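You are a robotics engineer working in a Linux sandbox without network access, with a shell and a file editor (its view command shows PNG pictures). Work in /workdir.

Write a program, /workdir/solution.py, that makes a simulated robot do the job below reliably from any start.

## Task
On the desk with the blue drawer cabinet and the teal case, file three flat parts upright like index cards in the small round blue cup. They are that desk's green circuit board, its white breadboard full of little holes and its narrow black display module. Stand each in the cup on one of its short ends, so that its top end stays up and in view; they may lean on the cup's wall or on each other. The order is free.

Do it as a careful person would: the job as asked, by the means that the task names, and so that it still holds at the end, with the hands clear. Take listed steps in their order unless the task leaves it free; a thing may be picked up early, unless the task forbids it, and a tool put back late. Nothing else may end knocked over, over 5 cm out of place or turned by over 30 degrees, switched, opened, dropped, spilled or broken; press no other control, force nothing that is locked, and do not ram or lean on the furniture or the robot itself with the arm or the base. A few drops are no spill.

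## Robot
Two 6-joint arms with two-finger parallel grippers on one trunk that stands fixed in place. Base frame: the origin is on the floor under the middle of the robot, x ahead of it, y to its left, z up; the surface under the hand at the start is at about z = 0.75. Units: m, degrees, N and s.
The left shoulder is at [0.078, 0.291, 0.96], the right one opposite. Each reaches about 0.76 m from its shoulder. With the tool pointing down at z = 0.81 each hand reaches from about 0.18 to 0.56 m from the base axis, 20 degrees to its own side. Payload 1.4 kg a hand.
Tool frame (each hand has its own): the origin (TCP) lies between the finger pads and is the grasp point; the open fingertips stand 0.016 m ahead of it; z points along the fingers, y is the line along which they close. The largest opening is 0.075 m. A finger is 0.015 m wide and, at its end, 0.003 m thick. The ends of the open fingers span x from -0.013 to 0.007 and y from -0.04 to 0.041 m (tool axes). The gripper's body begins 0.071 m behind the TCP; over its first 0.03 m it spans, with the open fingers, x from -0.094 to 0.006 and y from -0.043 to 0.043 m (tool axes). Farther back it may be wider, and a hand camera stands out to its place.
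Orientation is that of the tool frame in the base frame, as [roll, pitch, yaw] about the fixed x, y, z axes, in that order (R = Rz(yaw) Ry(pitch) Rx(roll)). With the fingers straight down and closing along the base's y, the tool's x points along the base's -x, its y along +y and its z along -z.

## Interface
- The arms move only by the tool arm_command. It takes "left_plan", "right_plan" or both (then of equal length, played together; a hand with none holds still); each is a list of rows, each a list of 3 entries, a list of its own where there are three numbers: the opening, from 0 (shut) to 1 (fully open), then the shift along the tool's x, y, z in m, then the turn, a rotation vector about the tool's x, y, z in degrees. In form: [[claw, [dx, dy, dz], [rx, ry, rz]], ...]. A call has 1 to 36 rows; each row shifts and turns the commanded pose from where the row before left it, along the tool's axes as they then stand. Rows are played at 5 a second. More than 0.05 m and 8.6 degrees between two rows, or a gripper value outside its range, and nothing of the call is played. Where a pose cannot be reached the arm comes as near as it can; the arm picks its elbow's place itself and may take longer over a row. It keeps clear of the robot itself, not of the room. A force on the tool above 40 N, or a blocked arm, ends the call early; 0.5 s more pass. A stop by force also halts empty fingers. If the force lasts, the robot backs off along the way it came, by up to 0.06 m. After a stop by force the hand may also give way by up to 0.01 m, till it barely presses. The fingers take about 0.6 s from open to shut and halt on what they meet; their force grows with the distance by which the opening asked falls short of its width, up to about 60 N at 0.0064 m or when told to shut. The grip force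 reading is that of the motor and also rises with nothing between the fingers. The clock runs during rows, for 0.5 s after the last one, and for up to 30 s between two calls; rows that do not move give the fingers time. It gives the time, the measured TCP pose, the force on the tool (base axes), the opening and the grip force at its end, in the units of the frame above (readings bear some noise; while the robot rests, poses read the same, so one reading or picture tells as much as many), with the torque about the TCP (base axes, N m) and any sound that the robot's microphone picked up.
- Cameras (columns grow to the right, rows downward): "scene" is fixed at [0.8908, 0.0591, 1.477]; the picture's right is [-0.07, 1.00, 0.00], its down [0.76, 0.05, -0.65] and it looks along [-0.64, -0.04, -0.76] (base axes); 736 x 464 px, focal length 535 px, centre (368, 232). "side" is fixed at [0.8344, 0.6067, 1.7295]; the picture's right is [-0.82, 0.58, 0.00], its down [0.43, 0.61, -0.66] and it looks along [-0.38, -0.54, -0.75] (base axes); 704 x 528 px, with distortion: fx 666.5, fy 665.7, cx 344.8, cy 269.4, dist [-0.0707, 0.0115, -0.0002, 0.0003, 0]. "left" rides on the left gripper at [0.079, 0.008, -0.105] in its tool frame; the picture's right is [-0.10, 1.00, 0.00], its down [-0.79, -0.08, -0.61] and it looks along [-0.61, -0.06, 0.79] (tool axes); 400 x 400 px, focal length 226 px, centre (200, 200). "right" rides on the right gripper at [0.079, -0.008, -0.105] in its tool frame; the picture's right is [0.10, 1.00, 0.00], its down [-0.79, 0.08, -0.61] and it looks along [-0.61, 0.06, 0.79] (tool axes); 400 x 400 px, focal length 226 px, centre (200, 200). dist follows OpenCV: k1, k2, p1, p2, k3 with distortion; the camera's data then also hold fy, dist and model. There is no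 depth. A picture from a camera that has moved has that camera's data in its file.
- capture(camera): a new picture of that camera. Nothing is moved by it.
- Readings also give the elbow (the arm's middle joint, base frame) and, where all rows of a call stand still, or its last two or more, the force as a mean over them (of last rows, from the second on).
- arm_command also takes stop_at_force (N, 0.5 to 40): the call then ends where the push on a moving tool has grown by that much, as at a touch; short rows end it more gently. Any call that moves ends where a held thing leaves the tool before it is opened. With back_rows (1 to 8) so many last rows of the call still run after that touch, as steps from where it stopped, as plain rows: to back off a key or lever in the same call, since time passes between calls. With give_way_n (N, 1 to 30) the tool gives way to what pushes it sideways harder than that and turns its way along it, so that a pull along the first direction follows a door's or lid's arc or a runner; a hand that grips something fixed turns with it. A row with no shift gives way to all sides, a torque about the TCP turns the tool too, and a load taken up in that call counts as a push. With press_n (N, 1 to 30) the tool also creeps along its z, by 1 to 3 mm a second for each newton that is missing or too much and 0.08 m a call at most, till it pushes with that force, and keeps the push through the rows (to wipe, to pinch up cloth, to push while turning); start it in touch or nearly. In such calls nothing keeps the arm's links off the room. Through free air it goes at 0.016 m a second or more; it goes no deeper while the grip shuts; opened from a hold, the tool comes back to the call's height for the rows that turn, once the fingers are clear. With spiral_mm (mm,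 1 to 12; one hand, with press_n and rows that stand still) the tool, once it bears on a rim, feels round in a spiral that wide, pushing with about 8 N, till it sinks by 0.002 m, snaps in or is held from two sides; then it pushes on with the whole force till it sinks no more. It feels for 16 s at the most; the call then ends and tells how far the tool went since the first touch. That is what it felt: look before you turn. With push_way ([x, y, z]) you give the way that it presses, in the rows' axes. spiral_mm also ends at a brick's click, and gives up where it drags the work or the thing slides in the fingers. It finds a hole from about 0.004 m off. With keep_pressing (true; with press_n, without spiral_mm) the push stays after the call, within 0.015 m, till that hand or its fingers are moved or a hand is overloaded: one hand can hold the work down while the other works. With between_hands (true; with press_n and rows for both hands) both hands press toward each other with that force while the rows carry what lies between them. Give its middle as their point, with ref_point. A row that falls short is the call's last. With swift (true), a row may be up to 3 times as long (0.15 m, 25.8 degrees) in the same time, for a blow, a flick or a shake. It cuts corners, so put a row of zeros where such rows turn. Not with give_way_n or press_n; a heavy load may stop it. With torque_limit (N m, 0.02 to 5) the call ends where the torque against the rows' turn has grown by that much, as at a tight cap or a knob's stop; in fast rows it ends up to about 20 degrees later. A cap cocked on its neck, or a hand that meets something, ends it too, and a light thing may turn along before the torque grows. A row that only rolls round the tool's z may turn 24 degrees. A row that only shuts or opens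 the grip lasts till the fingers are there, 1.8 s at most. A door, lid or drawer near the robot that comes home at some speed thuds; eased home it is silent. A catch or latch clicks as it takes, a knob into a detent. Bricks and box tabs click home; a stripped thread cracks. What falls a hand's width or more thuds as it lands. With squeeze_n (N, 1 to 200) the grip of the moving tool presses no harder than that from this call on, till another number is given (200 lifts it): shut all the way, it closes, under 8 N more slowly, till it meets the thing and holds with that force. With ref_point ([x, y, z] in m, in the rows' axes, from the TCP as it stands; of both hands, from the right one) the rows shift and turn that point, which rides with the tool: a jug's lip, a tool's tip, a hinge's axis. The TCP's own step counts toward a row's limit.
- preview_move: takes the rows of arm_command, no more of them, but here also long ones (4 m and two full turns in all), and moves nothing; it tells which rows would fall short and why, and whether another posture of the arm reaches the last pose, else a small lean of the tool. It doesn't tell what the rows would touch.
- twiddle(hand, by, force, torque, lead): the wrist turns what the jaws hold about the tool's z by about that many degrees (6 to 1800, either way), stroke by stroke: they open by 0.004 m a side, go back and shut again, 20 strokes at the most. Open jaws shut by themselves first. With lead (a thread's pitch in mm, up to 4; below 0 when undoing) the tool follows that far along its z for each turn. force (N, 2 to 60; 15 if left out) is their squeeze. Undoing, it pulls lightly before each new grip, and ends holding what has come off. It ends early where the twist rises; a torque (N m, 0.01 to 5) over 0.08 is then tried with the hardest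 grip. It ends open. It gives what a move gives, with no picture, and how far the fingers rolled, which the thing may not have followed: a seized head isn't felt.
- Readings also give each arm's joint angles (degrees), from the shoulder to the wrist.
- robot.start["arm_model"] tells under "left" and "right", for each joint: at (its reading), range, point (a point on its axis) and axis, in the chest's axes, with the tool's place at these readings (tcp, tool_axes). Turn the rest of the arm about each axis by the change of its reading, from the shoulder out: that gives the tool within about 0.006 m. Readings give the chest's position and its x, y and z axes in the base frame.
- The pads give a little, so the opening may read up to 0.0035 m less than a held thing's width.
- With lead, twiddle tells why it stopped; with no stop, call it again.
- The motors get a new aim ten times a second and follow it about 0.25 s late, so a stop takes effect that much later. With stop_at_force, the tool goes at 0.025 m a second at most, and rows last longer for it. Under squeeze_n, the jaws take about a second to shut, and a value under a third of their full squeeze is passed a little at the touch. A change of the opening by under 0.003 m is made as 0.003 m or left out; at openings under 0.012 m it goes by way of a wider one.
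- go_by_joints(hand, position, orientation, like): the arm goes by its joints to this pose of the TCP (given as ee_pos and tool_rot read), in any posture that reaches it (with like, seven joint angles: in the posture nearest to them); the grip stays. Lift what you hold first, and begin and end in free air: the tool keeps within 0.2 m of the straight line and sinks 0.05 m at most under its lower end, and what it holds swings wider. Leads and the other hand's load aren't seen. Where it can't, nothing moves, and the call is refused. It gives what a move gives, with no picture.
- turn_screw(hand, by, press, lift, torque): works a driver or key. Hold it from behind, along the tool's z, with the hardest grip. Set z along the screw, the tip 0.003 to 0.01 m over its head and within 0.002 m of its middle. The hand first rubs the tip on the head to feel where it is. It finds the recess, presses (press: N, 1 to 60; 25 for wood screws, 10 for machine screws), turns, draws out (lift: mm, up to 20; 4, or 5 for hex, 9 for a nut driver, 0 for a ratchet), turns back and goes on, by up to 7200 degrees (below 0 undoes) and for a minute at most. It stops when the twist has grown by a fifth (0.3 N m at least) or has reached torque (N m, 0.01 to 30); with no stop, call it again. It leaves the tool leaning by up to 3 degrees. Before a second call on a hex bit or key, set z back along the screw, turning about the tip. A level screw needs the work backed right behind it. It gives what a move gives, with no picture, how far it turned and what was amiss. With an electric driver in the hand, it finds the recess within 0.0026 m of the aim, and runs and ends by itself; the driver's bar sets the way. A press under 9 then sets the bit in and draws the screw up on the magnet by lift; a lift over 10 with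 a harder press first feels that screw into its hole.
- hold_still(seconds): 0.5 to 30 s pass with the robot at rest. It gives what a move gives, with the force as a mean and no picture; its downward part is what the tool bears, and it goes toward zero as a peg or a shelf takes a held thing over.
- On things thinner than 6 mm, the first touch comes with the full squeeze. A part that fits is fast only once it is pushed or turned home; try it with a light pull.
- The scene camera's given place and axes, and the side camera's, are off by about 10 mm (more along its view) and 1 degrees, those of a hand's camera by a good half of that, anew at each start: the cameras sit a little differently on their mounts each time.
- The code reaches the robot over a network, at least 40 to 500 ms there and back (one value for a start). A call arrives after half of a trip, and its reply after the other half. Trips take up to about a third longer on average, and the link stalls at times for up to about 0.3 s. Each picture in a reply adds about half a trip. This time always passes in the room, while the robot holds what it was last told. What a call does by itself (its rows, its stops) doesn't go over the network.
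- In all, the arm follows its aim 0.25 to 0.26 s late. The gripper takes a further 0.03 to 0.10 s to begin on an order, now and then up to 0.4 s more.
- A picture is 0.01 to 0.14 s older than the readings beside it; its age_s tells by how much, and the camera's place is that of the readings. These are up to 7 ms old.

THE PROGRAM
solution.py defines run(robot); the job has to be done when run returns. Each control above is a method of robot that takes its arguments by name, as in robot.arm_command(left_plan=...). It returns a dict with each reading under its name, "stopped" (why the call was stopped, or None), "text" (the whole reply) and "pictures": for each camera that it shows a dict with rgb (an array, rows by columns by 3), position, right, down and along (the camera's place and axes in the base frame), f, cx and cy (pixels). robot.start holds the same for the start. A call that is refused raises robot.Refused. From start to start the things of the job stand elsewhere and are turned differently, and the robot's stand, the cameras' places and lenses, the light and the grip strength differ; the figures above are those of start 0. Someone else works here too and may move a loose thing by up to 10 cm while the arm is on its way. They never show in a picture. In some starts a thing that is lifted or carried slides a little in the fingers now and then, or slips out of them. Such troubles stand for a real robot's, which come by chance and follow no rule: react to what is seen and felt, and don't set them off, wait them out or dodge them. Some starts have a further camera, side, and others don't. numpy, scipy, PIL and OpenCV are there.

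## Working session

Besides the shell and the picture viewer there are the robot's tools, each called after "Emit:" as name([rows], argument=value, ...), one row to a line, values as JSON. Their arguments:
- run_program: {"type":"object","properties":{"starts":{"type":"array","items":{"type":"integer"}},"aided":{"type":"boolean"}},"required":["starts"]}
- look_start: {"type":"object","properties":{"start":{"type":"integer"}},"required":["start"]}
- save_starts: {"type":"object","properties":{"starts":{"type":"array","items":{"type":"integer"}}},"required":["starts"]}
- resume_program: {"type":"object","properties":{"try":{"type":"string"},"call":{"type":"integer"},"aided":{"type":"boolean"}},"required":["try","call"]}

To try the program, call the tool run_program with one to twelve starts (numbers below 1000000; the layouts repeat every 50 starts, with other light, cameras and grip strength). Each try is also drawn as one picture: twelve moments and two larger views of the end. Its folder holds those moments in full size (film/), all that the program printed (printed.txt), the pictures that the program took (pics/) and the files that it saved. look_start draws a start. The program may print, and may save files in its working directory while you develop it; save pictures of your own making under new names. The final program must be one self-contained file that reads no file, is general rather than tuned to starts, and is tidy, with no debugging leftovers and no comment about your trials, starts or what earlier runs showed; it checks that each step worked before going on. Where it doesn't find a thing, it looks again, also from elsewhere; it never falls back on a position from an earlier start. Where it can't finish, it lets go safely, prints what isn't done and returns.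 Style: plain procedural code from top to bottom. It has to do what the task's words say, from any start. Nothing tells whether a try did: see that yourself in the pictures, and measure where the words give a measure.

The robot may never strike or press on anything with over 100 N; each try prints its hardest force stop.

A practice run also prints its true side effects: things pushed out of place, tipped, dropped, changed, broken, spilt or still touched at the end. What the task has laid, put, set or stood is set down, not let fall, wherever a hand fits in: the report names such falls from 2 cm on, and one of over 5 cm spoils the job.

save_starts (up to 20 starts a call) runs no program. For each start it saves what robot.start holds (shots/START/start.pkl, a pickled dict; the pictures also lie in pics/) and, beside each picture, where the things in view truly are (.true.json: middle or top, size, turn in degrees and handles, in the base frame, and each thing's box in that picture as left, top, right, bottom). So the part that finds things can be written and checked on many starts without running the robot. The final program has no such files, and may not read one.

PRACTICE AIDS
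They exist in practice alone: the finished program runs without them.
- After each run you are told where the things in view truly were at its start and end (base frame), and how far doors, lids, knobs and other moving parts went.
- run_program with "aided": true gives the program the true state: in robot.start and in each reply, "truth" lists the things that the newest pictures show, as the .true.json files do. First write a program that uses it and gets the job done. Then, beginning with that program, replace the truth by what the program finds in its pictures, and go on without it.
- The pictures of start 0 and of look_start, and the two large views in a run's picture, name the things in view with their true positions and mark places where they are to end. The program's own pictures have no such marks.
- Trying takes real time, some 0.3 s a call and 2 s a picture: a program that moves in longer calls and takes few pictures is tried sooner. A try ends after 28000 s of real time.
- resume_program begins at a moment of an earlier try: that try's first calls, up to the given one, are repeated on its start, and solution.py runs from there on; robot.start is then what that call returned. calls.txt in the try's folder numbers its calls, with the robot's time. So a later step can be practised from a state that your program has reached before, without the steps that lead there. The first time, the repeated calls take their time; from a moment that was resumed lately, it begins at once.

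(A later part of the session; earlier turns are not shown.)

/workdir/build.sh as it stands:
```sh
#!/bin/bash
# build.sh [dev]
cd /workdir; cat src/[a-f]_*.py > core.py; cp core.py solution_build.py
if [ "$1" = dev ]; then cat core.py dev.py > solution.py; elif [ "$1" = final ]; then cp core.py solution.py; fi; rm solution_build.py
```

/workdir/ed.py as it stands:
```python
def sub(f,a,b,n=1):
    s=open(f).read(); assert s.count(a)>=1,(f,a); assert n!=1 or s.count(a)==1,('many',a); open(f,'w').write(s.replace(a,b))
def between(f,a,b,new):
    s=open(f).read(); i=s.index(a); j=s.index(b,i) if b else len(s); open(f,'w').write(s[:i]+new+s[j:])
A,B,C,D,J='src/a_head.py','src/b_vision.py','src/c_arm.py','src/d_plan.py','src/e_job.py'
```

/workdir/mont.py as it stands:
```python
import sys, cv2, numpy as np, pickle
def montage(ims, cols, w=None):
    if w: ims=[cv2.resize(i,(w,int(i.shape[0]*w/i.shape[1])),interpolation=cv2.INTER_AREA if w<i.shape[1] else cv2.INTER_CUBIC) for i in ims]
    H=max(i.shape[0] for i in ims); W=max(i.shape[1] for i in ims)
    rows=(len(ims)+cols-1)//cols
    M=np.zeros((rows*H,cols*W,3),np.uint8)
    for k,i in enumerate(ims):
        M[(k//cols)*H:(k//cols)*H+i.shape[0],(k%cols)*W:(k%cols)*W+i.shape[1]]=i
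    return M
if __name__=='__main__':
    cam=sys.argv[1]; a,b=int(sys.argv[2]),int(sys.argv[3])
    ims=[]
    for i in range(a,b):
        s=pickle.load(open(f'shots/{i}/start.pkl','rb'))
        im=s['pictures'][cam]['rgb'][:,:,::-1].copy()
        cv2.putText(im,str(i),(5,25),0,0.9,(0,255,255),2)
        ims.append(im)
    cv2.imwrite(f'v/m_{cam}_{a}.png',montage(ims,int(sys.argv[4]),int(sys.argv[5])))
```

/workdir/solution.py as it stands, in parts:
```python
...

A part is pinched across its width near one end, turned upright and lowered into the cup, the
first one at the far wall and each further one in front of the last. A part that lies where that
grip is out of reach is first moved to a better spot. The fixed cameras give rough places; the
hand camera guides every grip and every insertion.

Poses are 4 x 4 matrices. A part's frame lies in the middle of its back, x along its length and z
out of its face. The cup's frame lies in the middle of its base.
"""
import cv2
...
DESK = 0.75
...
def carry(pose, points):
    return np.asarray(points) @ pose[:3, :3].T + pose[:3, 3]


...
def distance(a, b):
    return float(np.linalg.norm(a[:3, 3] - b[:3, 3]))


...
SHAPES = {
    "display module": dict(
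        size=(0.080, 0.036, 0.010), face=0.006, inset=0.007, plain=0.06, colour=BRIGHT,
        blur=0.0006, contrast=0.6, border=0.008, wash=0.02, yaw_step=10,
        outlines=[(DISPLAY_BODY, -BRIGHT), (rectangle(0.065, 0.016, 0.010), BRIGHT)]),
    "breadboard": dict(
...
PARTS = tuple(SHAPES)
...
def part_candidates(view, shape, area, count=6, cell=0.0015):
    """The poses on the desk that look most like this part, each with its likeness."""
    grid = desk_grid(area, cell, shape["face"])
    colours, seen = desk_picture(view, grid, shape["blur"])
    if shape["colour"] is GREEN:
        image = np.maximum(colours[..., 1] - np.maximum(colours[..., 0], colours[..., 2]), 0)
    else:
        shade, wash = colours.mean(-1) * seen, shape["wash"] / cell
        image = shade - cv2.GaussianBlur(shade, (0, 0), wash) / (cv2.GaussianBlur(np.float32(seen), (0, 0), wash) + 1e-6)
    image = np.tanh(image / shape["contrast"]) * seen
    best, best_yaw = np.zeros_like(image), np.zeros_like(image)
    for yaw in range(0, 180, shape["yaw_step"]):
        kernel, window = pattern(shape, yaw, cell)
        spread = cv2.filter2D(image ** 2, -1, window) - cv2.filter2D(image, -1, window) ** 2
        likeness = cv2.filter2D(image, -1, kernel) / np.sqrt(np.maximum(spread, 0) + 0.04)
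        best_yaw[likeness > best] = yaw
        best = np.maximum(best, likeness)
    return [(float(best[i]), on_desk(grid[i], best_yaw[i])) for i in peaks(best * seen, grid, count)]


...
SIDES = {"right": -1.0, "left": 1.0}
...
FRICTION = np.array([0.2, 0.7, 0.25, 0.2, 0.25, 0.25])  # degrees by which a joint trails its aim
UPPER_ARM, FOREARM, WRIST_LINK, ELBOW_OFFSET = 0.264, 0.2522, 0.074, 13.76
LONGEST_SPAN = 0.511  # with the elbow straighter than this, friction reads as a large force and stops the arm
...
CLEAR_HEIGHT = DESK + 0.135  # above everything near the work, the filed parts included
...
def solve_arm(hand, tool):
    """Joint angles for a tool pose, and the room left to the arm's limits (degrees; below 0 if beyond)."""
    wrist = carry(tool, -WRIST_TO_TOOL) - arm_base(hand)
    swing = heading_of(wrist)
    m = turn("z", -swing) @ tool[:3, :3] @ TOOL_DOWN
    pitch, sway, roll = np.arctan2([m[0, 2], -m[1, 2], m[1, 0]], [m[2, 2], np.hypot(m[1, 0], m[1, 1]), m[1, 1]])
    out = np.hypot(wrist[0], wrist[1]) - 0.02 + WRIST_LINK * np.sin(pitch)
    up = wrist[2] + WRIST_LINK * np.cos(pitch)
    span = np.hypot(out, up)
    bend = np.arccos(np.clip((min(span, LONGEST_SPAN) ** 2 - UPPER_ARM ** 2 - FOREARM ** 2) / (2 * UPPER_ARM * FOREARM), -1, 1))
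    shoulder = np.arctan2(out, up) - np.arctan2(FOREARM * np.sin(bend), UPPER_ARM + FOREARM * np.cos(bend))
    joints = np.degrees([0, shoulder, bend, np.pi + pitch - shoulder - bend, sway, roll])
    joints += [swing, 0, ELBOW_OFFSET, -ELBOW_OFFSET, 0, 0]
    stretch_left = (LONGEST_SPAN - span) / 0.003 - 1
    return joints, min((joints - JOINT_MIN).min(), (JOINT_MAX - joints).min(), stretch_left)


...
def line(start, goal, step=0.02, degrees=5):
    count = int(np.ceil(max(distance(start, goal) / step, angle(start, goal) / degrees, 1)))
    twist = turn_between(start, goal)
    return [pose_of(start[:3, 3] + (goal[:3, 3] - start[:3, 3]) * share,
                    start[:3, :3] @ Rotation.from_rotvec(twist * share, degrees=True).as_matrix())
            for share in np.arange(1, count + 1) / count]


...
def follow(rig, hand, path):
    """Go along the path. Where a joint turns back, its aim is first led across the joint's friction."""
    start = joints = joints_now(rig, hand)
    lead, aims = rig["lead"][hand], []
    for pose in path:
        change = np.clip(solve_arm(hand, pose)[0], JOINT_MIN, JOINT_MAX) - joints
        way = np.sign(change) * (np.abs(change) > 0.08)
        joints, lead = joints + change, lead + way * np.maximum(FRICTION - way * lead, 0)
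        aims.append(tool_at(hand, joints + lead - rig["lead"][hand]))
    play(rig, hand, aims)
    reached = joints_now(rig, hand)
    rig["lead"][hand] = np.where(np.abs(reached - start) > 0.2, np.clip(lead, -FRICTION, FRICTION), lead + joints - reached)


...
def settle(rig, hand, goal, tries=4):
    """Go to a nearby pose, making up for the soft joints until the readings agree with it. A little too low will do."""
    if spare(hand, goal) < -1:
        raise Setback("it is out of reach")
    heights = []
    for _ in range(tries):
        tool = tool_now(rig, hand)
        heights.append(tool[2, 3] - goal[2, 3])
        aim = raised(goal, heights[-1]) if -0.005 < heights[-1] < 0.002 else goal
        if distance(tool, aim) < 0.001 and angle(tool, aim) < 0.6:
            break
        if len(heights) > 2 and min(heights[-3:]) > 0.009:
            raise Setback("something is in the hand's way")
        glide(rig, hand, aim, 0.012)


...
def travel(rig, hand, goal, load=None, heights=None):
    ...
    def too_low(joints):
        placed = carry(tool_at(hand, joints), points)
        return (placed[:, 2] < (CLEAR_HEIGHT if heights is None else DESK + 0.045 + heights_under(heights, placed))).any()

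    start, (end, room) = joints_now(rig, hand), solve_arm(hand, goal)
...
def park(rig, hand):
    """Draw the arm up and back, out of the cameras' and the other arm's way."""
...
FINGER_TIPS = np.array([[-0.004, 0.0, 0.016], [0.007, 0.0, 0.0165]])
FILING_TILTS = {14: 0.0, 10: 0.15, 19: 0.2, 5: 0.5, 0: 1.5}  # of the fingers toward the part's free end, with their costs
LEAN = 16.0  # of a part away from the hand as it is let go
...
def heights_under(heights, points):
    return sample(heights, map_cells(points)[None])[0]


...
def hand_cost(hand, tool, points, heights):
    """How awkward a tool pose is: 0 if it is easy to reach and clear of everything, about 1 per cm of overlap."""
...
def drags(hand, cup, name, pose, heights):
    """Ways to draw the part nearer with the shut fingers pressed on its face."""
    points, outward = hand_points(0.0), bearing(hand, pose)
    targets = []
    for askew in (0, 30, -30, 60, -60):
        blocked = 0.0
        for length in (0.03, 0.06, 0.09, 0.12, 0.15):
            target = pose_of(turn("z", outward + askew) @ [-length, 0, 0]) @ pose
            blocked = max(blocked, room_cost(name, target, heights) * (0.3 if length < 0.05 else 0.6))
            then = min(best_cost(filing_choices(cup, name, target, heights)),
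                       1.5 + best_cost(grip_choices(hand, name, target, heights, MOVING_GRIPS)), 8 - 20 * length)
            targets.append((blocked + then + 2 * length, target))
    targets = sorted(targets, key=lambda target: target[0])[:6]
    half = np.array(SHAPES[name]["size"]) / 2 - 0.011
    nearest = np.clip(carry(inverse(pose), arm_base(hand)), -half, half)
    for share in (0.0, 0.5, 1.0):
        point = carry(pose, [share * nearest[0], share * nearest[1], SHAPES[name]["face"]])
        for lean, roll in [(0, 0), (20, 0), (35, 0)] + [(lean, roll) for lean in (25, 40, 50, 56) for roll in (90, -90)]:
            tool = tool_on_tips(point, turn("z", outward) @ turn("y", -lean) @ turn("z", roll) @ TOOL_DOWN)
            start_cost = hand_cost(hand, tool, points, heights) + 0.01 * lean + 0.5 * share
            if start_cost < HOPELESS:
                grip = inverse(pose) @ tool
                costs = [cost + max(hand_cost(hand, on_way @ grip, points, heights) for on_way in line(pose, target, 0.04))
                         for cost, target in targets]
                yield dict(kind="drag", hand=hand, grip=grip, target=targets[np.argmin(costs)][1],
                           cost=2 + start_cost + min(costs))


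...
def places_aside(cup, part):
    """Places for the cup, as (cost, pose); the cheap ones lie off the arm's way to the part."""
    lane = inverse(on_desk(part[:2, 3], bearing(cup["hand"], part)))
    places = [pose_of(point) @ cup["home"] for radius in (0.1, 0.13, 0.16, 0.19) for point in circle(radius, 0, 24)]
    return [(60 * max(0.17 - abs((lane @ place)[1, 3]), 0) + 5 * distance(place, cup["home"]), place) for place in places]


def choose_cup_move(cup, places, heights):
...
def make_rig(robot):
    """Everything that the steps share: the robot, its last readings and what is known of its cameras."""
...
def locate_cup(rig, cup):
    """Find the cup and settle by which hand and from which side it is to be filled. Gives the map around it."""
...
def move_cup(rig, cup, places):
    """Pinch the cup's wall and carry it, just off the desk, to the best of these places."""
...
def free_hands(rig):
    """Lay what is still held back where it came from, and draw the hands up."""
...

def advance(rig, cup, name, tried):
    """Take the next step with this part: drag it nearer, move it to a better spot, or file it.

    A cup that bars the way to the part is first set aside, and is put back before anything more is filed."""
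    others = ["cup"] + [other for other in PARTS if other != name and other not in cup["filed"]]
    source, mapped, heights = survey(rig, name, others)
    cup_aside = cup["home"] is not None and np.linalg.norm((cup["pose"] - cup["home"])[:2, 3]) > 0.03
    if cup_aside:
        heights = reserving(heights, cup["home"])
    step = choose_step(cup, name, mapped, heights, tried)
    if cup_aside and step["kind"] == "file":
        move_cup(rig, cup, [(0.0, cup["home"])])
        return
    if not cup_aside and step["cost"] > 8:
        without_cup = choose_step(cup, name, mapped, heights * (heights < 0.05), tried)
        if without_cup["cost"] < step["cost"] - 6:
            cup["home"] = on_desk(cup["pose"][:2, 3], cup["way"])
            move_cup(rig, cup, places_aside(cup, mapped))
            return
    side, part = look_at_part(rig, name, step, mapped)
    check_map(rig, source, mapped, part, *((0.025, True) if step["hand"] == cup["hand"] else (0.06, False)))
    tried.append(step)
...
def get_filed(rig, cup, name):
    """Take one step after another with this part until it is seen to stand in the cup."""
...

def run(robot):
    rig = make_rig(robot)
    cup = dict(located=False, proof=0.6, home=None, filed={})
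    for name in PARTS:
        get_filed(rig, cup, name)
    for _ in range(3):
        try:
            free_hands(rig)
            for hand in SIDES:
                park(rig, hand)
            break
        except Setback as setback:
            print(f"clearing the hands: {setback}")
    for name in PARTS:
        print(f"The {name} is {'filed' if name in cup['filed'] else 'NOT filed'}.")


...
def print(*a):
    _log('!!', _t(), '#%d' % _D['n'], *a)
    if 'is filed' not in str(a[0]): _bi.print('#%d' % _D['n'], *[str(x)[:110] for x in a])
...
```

```bash
cd /workdir; cp -r src src_017; cat > /tmp/tidy.py <<'EOF'
import sys; sys.path.insert(0,'/workdir')
from ed import *
between(A,'A part is pinched','Poses are 4 x 4','''A part is pinched across its width near one end, turned upright and lowered into the cup, the
first one at the far wall and each further one in front of the last. A part that lies where that
grip is out of reach is first dragged or carried to a better spot; a cup that bars the way to it
is set aside and put back. The fixed cameras give rough places; the hand camera guides every grip
and every insertion. After any setback the hands are freed and the desk is looked at afresh, with
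a part that has fallen allowed to lie face down.

''')
sub(B,'''        shade, wash = colours.mean(-1) * seen, shape["wash"] / cell
        image = shade - cv2.GaussianBlur(shade, (0, 0), wash) / (cv2.GaussianBlur(np.float32(seen), (0, 0), wash) + 1e-6)
''','''        shade, wash = colours.mean(-1) * seen, shape["wash"] / cell
        coverage = cv2.GaussianBlur(np.float32(seen), (0, 0), wash) + 1e-6
        image = shade - cv2.GaussianBlur(shade, (0, 0), wash) / coverage
''')
sub(C,'''    bend = np.arccos(np.clip((min(span, LONGEST_SPAN) ** 2 - UPPER_ARM ** 2 - FOREARM ** 2) / (2 * UPPER_ARM * FOREARM), -1, 1))
''','''    cosine = (min(span, LONGEST_SPAN) ** 2 - UPPER_ARM ** 2 - FOREARM ** 2) / (2 * UPPER_ARM * FOREARM)
    bend = np.arccos(np.clip(cosine, -1, 1))
''')
sub(C,'''    rig["lead"][hand] = np.where(np.abs(reached - start) > 0.2, np.clip(lead, -FRICTION, FRICTION), lead + joints - reached)
''','''    moved = np.abs(reached - start) > 0.2
    rig["lead"][hand] = np.where(moved, np.clip(lead, -FRICTION, FRICTION), lead + joints - reached)
''')
sub(C,'''"""Go to a nearby pose, making up for the soft joints until the readings agree with it. A little too low will do."""''',
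 '''"""Go to a nearby pose, making up for the soft joints until the readings agree. A little too low will do."""''')
sub(C,'''        return (placed[:, 2] < (CLEAR_HEIGHT if heights is None else DESK + 0.045 + heights_under(heights, placed))).any()
''','''        floor = CLEAR_HEIGHT if heights is None else DESK + 0.045 + heights_under(heights, placed)
        return (placed[:, 2] < floor).any()
''')
sub(D,'''FILING_TILTS = {14: 0.0, 10: 0.15, 19: 0.2, 5: 0.5, 0: 1.5}  # of the fingers toward the part's free end, with their costs''',
'''FILING_TILTS = {14: 0.0, 10: 0.15, 19: 0.2, 5: 0.5, 0: 1.5}  # of the fingers toward the part's free end, with costs''')
sub(D,'''    for share in (0.0, 0.5, 1.0):
        point = carry(pose, [share * nearest[0], share * nearest[1], SHAPES[name]["face"]])
        for lean, roll in [(0, 0), (20, 0), (35, 0)] + [(lean, roll) for lean in (25, 40, 50, 56) for roll in (90, -90)]:
''','''    attitudes = [(0, 0), (20, 0), (35, 0)] + [(lean, roll) for lean in (25, 40, 50, 56) for roll in (90, -90)]
    for share in (0.0, 0.5, 1.0):
        point = carry(pose, [share * nearest[0], share * nearest[1], SHAPES[name]["face"]])
        for lean, roll in attitudes:
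''')
sub(D,'''                costs = [cost + max(hand_cost(hand, on_way @ grip, points, heights) for on_way in line(pose, target, 0.04))
                         for cost, target in targets]
''','''                costs = [cost + max(hand_cost(hand, on_way @ grip, points, heights)
                                    for on_way in line(pose, target, 0.04)) for cost, target in targets]
''')
sub(D,'''    return [(60 * max(0.17 - abs((lane @ place)[1, 3]), 0) + 5 * distance(place, cup["home"]), place) for place in places]
''','''    return [(60 * max(0.17 - abs((lane @ place)[1, 3]), 0) + 5 * distance(place, cup["home"]), place)
            for place in places]
''')
sub(J,'''def advance(rig, cup, name, tried):''','''def is_aside(cup):
    return cup["home"] is not None and np.linalg.norm((cup["pose"] - cup["home"])[:2, 3]) > 0.03


def advance(rig, cup, name, tried):''')
sub(J,'''    cup_aside = cup["home"] is not None and np.linalg.norm((cup["pose"] - cup["home"])[:2, 3]) > 0.03
    if cup_aside:''','''    if is_aside(cup):''')
sub(J,'''    if cup_aside and step["kind"] == "file":''','''    if is_aside(cup) and step["kind"] == "file":''')
sub(J,'''    if not cup_aside and step["cost"] > 8:''','''    if not is_aside(cup) and step["cost"] > 8:''')
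between(J,'def run(robot):',None,'''def tidy_up(rig, cup):
    """Let go of everything, put the cup back if it is still aside, and draw the arms clear."""
    for attempt in range(5):
        try:
            free_hands(rig)
            if is_aside(cup) and attempt < 2:
                move_cup(rig, cup, [(0.0, cup["home"])])
                locate_cup(rig, cup)
            for hand in SIDES:
                park(rig, hand)
            return
        except Setback as setback:
            print(f"tidying up: {setback}")
    print("The arms are NOT drawn clear.")


def run(robot):
    rig = make_rig(robot)
    cup = dict(located=False, proof=0.6, home=None, filed={})
    for name in PARTS:
        get_filed(rig, cup, name)
    tidy_up(rig, cup)
    for name in PARTS:
        print(f"The {name} is {'filed' if name in cup['filed'] else 'NOT filed'}.")
    if is_aside(cup):
        print("The cup is NOT back in its place.")
''')
EOF
python3 /tmp/tidy.py && ./build.sh final && awk 'length>120{print FILENAME":"FNR": "length": "$0}' solution.py; python3 - <<'EOF'
import ast,re
s=open('/workdir/solution.py').read(); t=ast.parse(s)
defs=set()
for n in t.body:
    if isinstance(n,(ast.FunctionDef,ast.ClassDef)): defs.add(n.name)
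    elif isinstance(n,ast.Assign):
        for x in n.targets:
            for m in ast.walk(x):
                if isinstance(m,ast.Name): defs.add(m.id)
loads=[m.id for m in ast.walk(t) if isinstance(m,ast.Name) and isinstance(m.ctx,ast.Load)]
print('unused globals',[d for d in defs if d not in loads])
import builtins
for f in [n for n in t.body if isinstance(n,ast.FunctionDef)]:
    st={m.id for m in ast.walk(f) if isinstance(m,ast.Name) and isinstance(m.ctx,ast.Store)}|{a.arg for m in ast.walk(f) if isinstance(m,ast.arguments) for a in m.args+([m.kwarg] if m.kwarg else [])}|{m.name for m in ast.walk(f) if isinstance(m,(ast.FunctionDef,ast.ExceptHandler)) and m is not f and m.name}
    ld={m.id for m in ast.walk(f) if isinstance(m,ast.Name) and isinstance(m.ctx,ast.Load)}
    u=st-ld-{'_'}; und=ld-st-defs-set(dir(builtins))-{'np','cv2','Rotation','gaussian_filter1d'}
    if u or und: print(f.name,'unused',u,'undefined',und)
print(re.findall(r'truth|open\(|pickle|imwrite|TODO|start \d',s), len(s.splitlines()))
EOF
```

```text
unused globals ['run']
[] 1341
```

```bash
cd /workdir; cat runs/017_start66/log.txt | cut -c1-220 | head -60; cat sh.py
```

```text
[ 13.1] survey #1 cup scene [496.  43.] 5 
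filing right [14, 19] 0
[ 23.8]    #2 cup [497.   48.9 747.6] axis [0.8 2. ] sup 0.79 TRUE [0.493, 0.048, 0.78] yaw 115.0 tilt 0
[ 31.9] survey #3 display module scene [ 519. -150.] 72 TRUE [0.513, -0.158, 0.755] yaw -108.0 tilt 0
STEP file right 0.4 q [   4.   47.   95.   31.   18. -113.] lean 19 to 
[ 44.0]    #4 find 0.66 [-19.    2.1 -12.8][ 2.   4.1 -0.8] sup 0.79
[ 50.4]    #5 find 0.76 [8.1 0.5 1.2][-1.8 -1.2 -0.1] sup 0.91
[ 54.6]    #6 find 0.76 [2.4 0.2 1.1][-0.1  1.4  0.3] sup 0.91
[ 59.7]    #7 find 0.74 [-0.3  0.   0.8][-0.2  0.3  0.1] sup 0.88
[ 64.5]    touch off [2.  1.5 5.2] [-0.3  0.4 -0.3] F [-1.9, -0.5, 4.4]
!! [ 64.5] #8 display module: the fingers didn't come down beside it
[ 77.9] survey #9 display module scene [ 511. -168.] 72 TRUE [0.513, -0.158, 0.755] yaw -108.0 tilt 0
STEP file right 0.2 q [   1.   46.   98.   30.   18. -110.] lean 19 to 
[ 89.3]    #10 find 0.66 [  0.4   0.4 -12.2][-0.   2.  -0.6] sup 0.80
[ 96.2]    #11 find 0.78 [ 7.5 -0.5  1.1][-1.  -1.  -0.1] sup 0.95
[ 98.1]    #12 find 0.76 [3.1 1.3 0.6][-0.5  0.8  0. ] sup 0.92
[101.1]    #13 find 0.73 [-0.3 -0.6  1.1][-0.7  1.1  0.1] sup 0.88
[102.8]    #14 find 0.81 [0.2 0.  0.4][0.1 1.2 0.1] sup 0.97
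[108.3]    touch off [ 0.5 -0.1  3.3] [0.  0.5 0.2] F [0.3, -2.6, 6.7]
[111.6]    fingers 0.0356 moved [ 0.7  2.3 -0.4]
[113.1]    #16 hold change [ 0.9 -1.6 -3.8][-1.   1.8 -1.7] sup 0.87 w 0.0354 tip [-24.8   0.7   6.1]
[124.1]    #17 hold change [-0.6  0.8 -3.3][-1.2  2.9  1.5] sup 0.75 w 0.0352 tip [-24.6   0.4   8.2]
[124.1]    #17 track 0.97 [-1.5 -0.4  1.9][-0.7  0.5  0. ] lean 12.9 true 13
[127.6]    #18 track 1.00 [-1.5  3.9  1.2][1.  0.1 0. ] lean 15.8 true 16
[127.6]    #18 hold change [-0.1 -0.1  0.4][-0.9  0.3 -0. ] sup 0.80 w 0.0352 tip [-24.6   0.4   7.7]
[129.5]    #19 track 0.97 [0.3 0.2 0.2][ 0.1 -0.3 -0. ] lean 16.6 true 17
[131.1]    #20 track 0.95 [ 0.9 -0.5  0.3][-0.7 -0.2 -0. ] lean 16.0 true 17
[132.7]    #21 track 0.87 [ 0.4  1.1 -0.2][-0.  -0.3  0. ] lean 16.4 true 17
[136.5]    touch off [1.4 1.1 0.6] [ 0.1 -0.6  0.3] F [0.9, 0.4, 1.4]
[139.4]    fingers 0.0482 moved [-0.2  0.2  0. ]
[146.1]    #22 cup [497.5  47.1 749.2] axis [-0.7  0. ] sup 0.79 TRUE [0.493, 0.048, 0.78] yaw 115.0 tilt 0
[146.1] INCUP True display module TRUE [0.51, 0.06, 0.794] yaw 35.0 tilt 72
[154.3] survey #23 breadboard scene [ 373. -223.] 50 TRUE [0.369, -0.214, 0.754] yaw 49.0 tilt 0
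STEP file right 0.2 q [23. 51. 85. 56. -6. 26.] lean 14 to 
[163.7]    #24 find 0.40 [-4.8  3.3  6.5][-0.9  2.8 -0.6] sup 0.81
[169.8]    #25 find 0.53 [ 6.4  4.  -0.2][-1.3  1.7  0.5] sup 0.98
[175.5]    #26 find 0.52 [1.8 0.7 0.6][0.7 0.1 0.1] sup 0.95
[181.1]    touch off [-0.6  0.4 -0.6] [-0.1  0.3 -0.1] F [-5.1, -1.6, 4.7]
[184.2]    fingers 0.0543 moved [ 2.2 -1.4 -0.7]
[185.7]    #28 hold change [-0.6  0.7  0.5][ 0.1  0.  -1. ] sup 0.95 w 0.0543 tip [23.7 -0.2  1.7]
[196.1]    #29 hold change [-0.3  0.3 -2.2][-0.4  3.   0.6] sup 0.92 w 0.0541 tip [-23.6   0.2   2.6]
[196.1]    #29 track 1.00 [3.7 3.5 0. ][0.4 0.1 0. ] lean 12.7 true 12
[200.0]    #30 track 0.78 [-1.8  2.   0.5][ 0.1  0.  -0. ] lean 16.1 true 12
[200.0]    #30 hold change [ 3.8  0.4 -2.4][0.3 3.1 0.4] sup 0.93 w 0.0541 tip [-27.6   0.    3.5]
[202.1]    #31 track 0.96 [-0.1 -0.2 -0. ][-0.1  0.2  0. ] lean 15.5 true 15
[203.7]    #32 track 0.88 [-0.1 -0.7  0.2][-0.4  0.4  0. ] lean 16.1 true 16
[208.7]    #33 track 0.88 [-0.2  1.4  0.6][-0.2  0.4  0. ] lean 15.6 true 16
[212.5]    touch off [0.8 1.6 0.4] [-0.1 -0.3  0. ] F [-1.0, -1.3, 1.8]
[216.2]    fingers 0.066 moved [ 0.8 -0.9 -0.3]
[221.7]    #34 cup [498.3  46.9 748.5] axis [0.3 1.5] sup 0.71 TRUE [0.493, 0.048, 0.78] yaw 115.0 tilt 0
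[221.7] INCUP True display module TRUE [0.51, 0.062, 0.794] yaw 39.0 tilt 74 breadboard TRUE [0.502, 0.057, 0.796] yaw 39.0 tilt 73
[229.7] survey #36 circuit board side [362. -37.] 32 TRUE [0.373, -0.031, 0.755] yaw -148.0 tilt 0
STEP move right 1.9 q [ 41.  39. 103.  23.  -2.  -9.] lean 15 to [335. -45.]
[244.8]    #37 find 0.64 [11.1 -6.4 -4.1][-2.9 -2.7  0.2] sup 0.84
[255.2]    #38 find 0.59 [3.1 3.9 4.2][-2.   0.  -1.1] sup 0.82
[259.2]    #39 find 0.60 [0.5 0.4 1.3][ 0.1 -0.1  0.1] sup 0.82
[264.6]    touch off [-0.8 -0.3 -0.5] [-0.   0.1 -0.1] F [-2.0, -2.5, 5.1]
[267.9]    fingers 0.0451 moved [ 1.7  2.7 -0.3]
[269.5]    #41 hold change [-4.2 -0.4  1.9][-0.1  1.3 -0. ] sup 0.98 w 0.0451 tip [ 3.5  0.4 -1.8]
[279.6]    touch off [-0.4 -0.5 -0.3] [ 0.   0.4 -0.6] F [1.8, 2.0, 3.8]
import sys,cv2
from mont import montage
# sh.py cols width run:n,n,n ...
ims=[]
for a in sys.argv[3:]:
    r,ns=a.split(':')
    for n in ns.split(','):
        for k in (range(int(n.split('-')[0]),int(n.split('-')[1])+1) if '-' in n else [int(n)]):
            im=cv2.imread(f'runs/{r}/d{k:03d}.jpg')
            if im is not None: ims.append(im[:420] if im.shape[0]==600 and 0 else im)
cv2.imwrite('v/a.png',montage(ims,int(sys.argv[1]),int(sys.argv[2])))
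```

Emit:
run_program(starts=[68,120], aided=false)

```text
start 68: the program ran to its end; ended at 254 s after 163 calls; force stops 0; side effects: none; picture: runs/018_start68/film.png
truly, at the start (base frame, m): breadboard middle [0.316, -0.231, 0.754], turned -67.0 degrees; spare cup top [0.331, 0.182, 0.754], turned 40.0 degrees; controller board middle [0.288, -0.036, 0.755], turned 37.0 degrees; display module middle [0.397, -0.01, 0.755], turned -34.0 degrees; sorting cup middle [0.331, 0.182, 0.78], turned 40.0 degrees; robot wheel middle [0.511, -0.081, 0.762], turned -156.0 degrees; stepper motor middle [0.501, 0.195, 0.779], turned -169.0 degrees; controller board middle [0.46, -0.334, 0.755], turned 170.0 degrees; drone motor middle [0.542, 0.09, 0.767], turned -172.0 degrees; robot wheel middle [0.605, -0.081, 0.762], turned 173.0 degrees; screwdriver middle [0.406, -0.417, 0.761], turned 164.0 degrees; drone motor middle [0.597, 0.091, 0.767], turned 176.0 degrees; quadcopter propeller middle [0.525, 0.375, 1.052], turned to 0.0 degrees (shut 0.0, open 360.0); servo middle [0.398, -0.492, 0.764], turned 176.0 degrees; wire reel middle [0.469, -0.515, 0.768], turned 166.0 degrees; propeller middle [0.687, -0.002, 0.753], turned -175.0 degrees
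truly, at the end (base frame, m): breadboard middle [0.339, 0.194, 0.796], turned -121.0 degrees; spare cup top [0.332, 0.183, 0.754], turned 40.0 degrees; controller board middle [0.333, 0.184, 0.789], turned 59.0 degrees; display module middle [0.343, 0.203, 0.794], turned -121.0 degrees; quadcopter propeller middle [0.525, 0.375, 1.052], turned to 0.0 degrees (shut 0.0, open 360.0); sorting cup middle [0.332, 0.183, 0.78], turned 40.0 degrees; stepper motor middle [0.501, 0.195, 0.779], turned -169.0 degrees
truly, parts that move: quadcopter propeller turns from 0 (shut) to 360 (open) degrees: 0 at the start, 0 to 0 on the way, 0 at the end
The display module is filed.
The breadboard is filed.
The circuit board is filed.

start 120: the program ran to its end; ended at 958 s after 510 calls; force stops 0; side effects: none; picture: runs/018_start120/film.png
truly, at the start (base frame, m): breadboard middle [0.554, -0.203, 0.754], turned 146.0 degrees; spare cup top [0.646, -0.009, 0.754], turned -8.0 degrees; controller board middle [0.468, 0.044, 0.755], turned 33.0 degrees; display module middle [0.734, -0.025, 0.755], turned -76.0 degrees; servo middle [0.448, -0.542, 0.764], turned 176.0 degrees; screwdriver middle [0.456, -0.467, 0.761], turned 164.0 degrees; quadcopter propeller middle [0.575, 0.325, 1.052], turned to 0.0 degrees (shut 0.0, open 360.0); wire reel middle [0.519, -0.565, 0.768], turned 166.0 degrees; controller board middle [0.51, -0.384, 0.755], turned 170.0 degrees; sorting cup middle [0.646, -0.009, 0.78], turned -8.0 degrees; servo middle [0.53, -0.767, 0.899], turned -121.0 degrees; ball bearing middle [0.537, -0.766, 0.826], turned -128.0 degrees
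truly, at the end (base frame, m): breadboard middle [0.655, -0.001, 0.796], turned 27.0 degrees; spare cup top [0.644, -0.005, 0.754], turned -12.0 degrees; controller board middle [0.644, -0.006, 0.789], turned -153.0 degrees; display module middle [0.664, 0.003, 0.794], turned 27.0 degrees; quadcopter propeller middle [0.575, 0.325, 1.052], turned to 0.0 degrees (shut 0.0, open 360.0)
truly, parts that move: quadcopter propeller turns from 0 (shut) to 360 (open) degrees: 0 at the start, 0 to 0 on the way, 0 at the end
display module: things lie elsewhere than on the map
display module: it is no longer where it was
display module: it is out of reach
display module: it is no longer where it was
The display module is filed.
The breadboard is filed.
The circuit board is filed.
```

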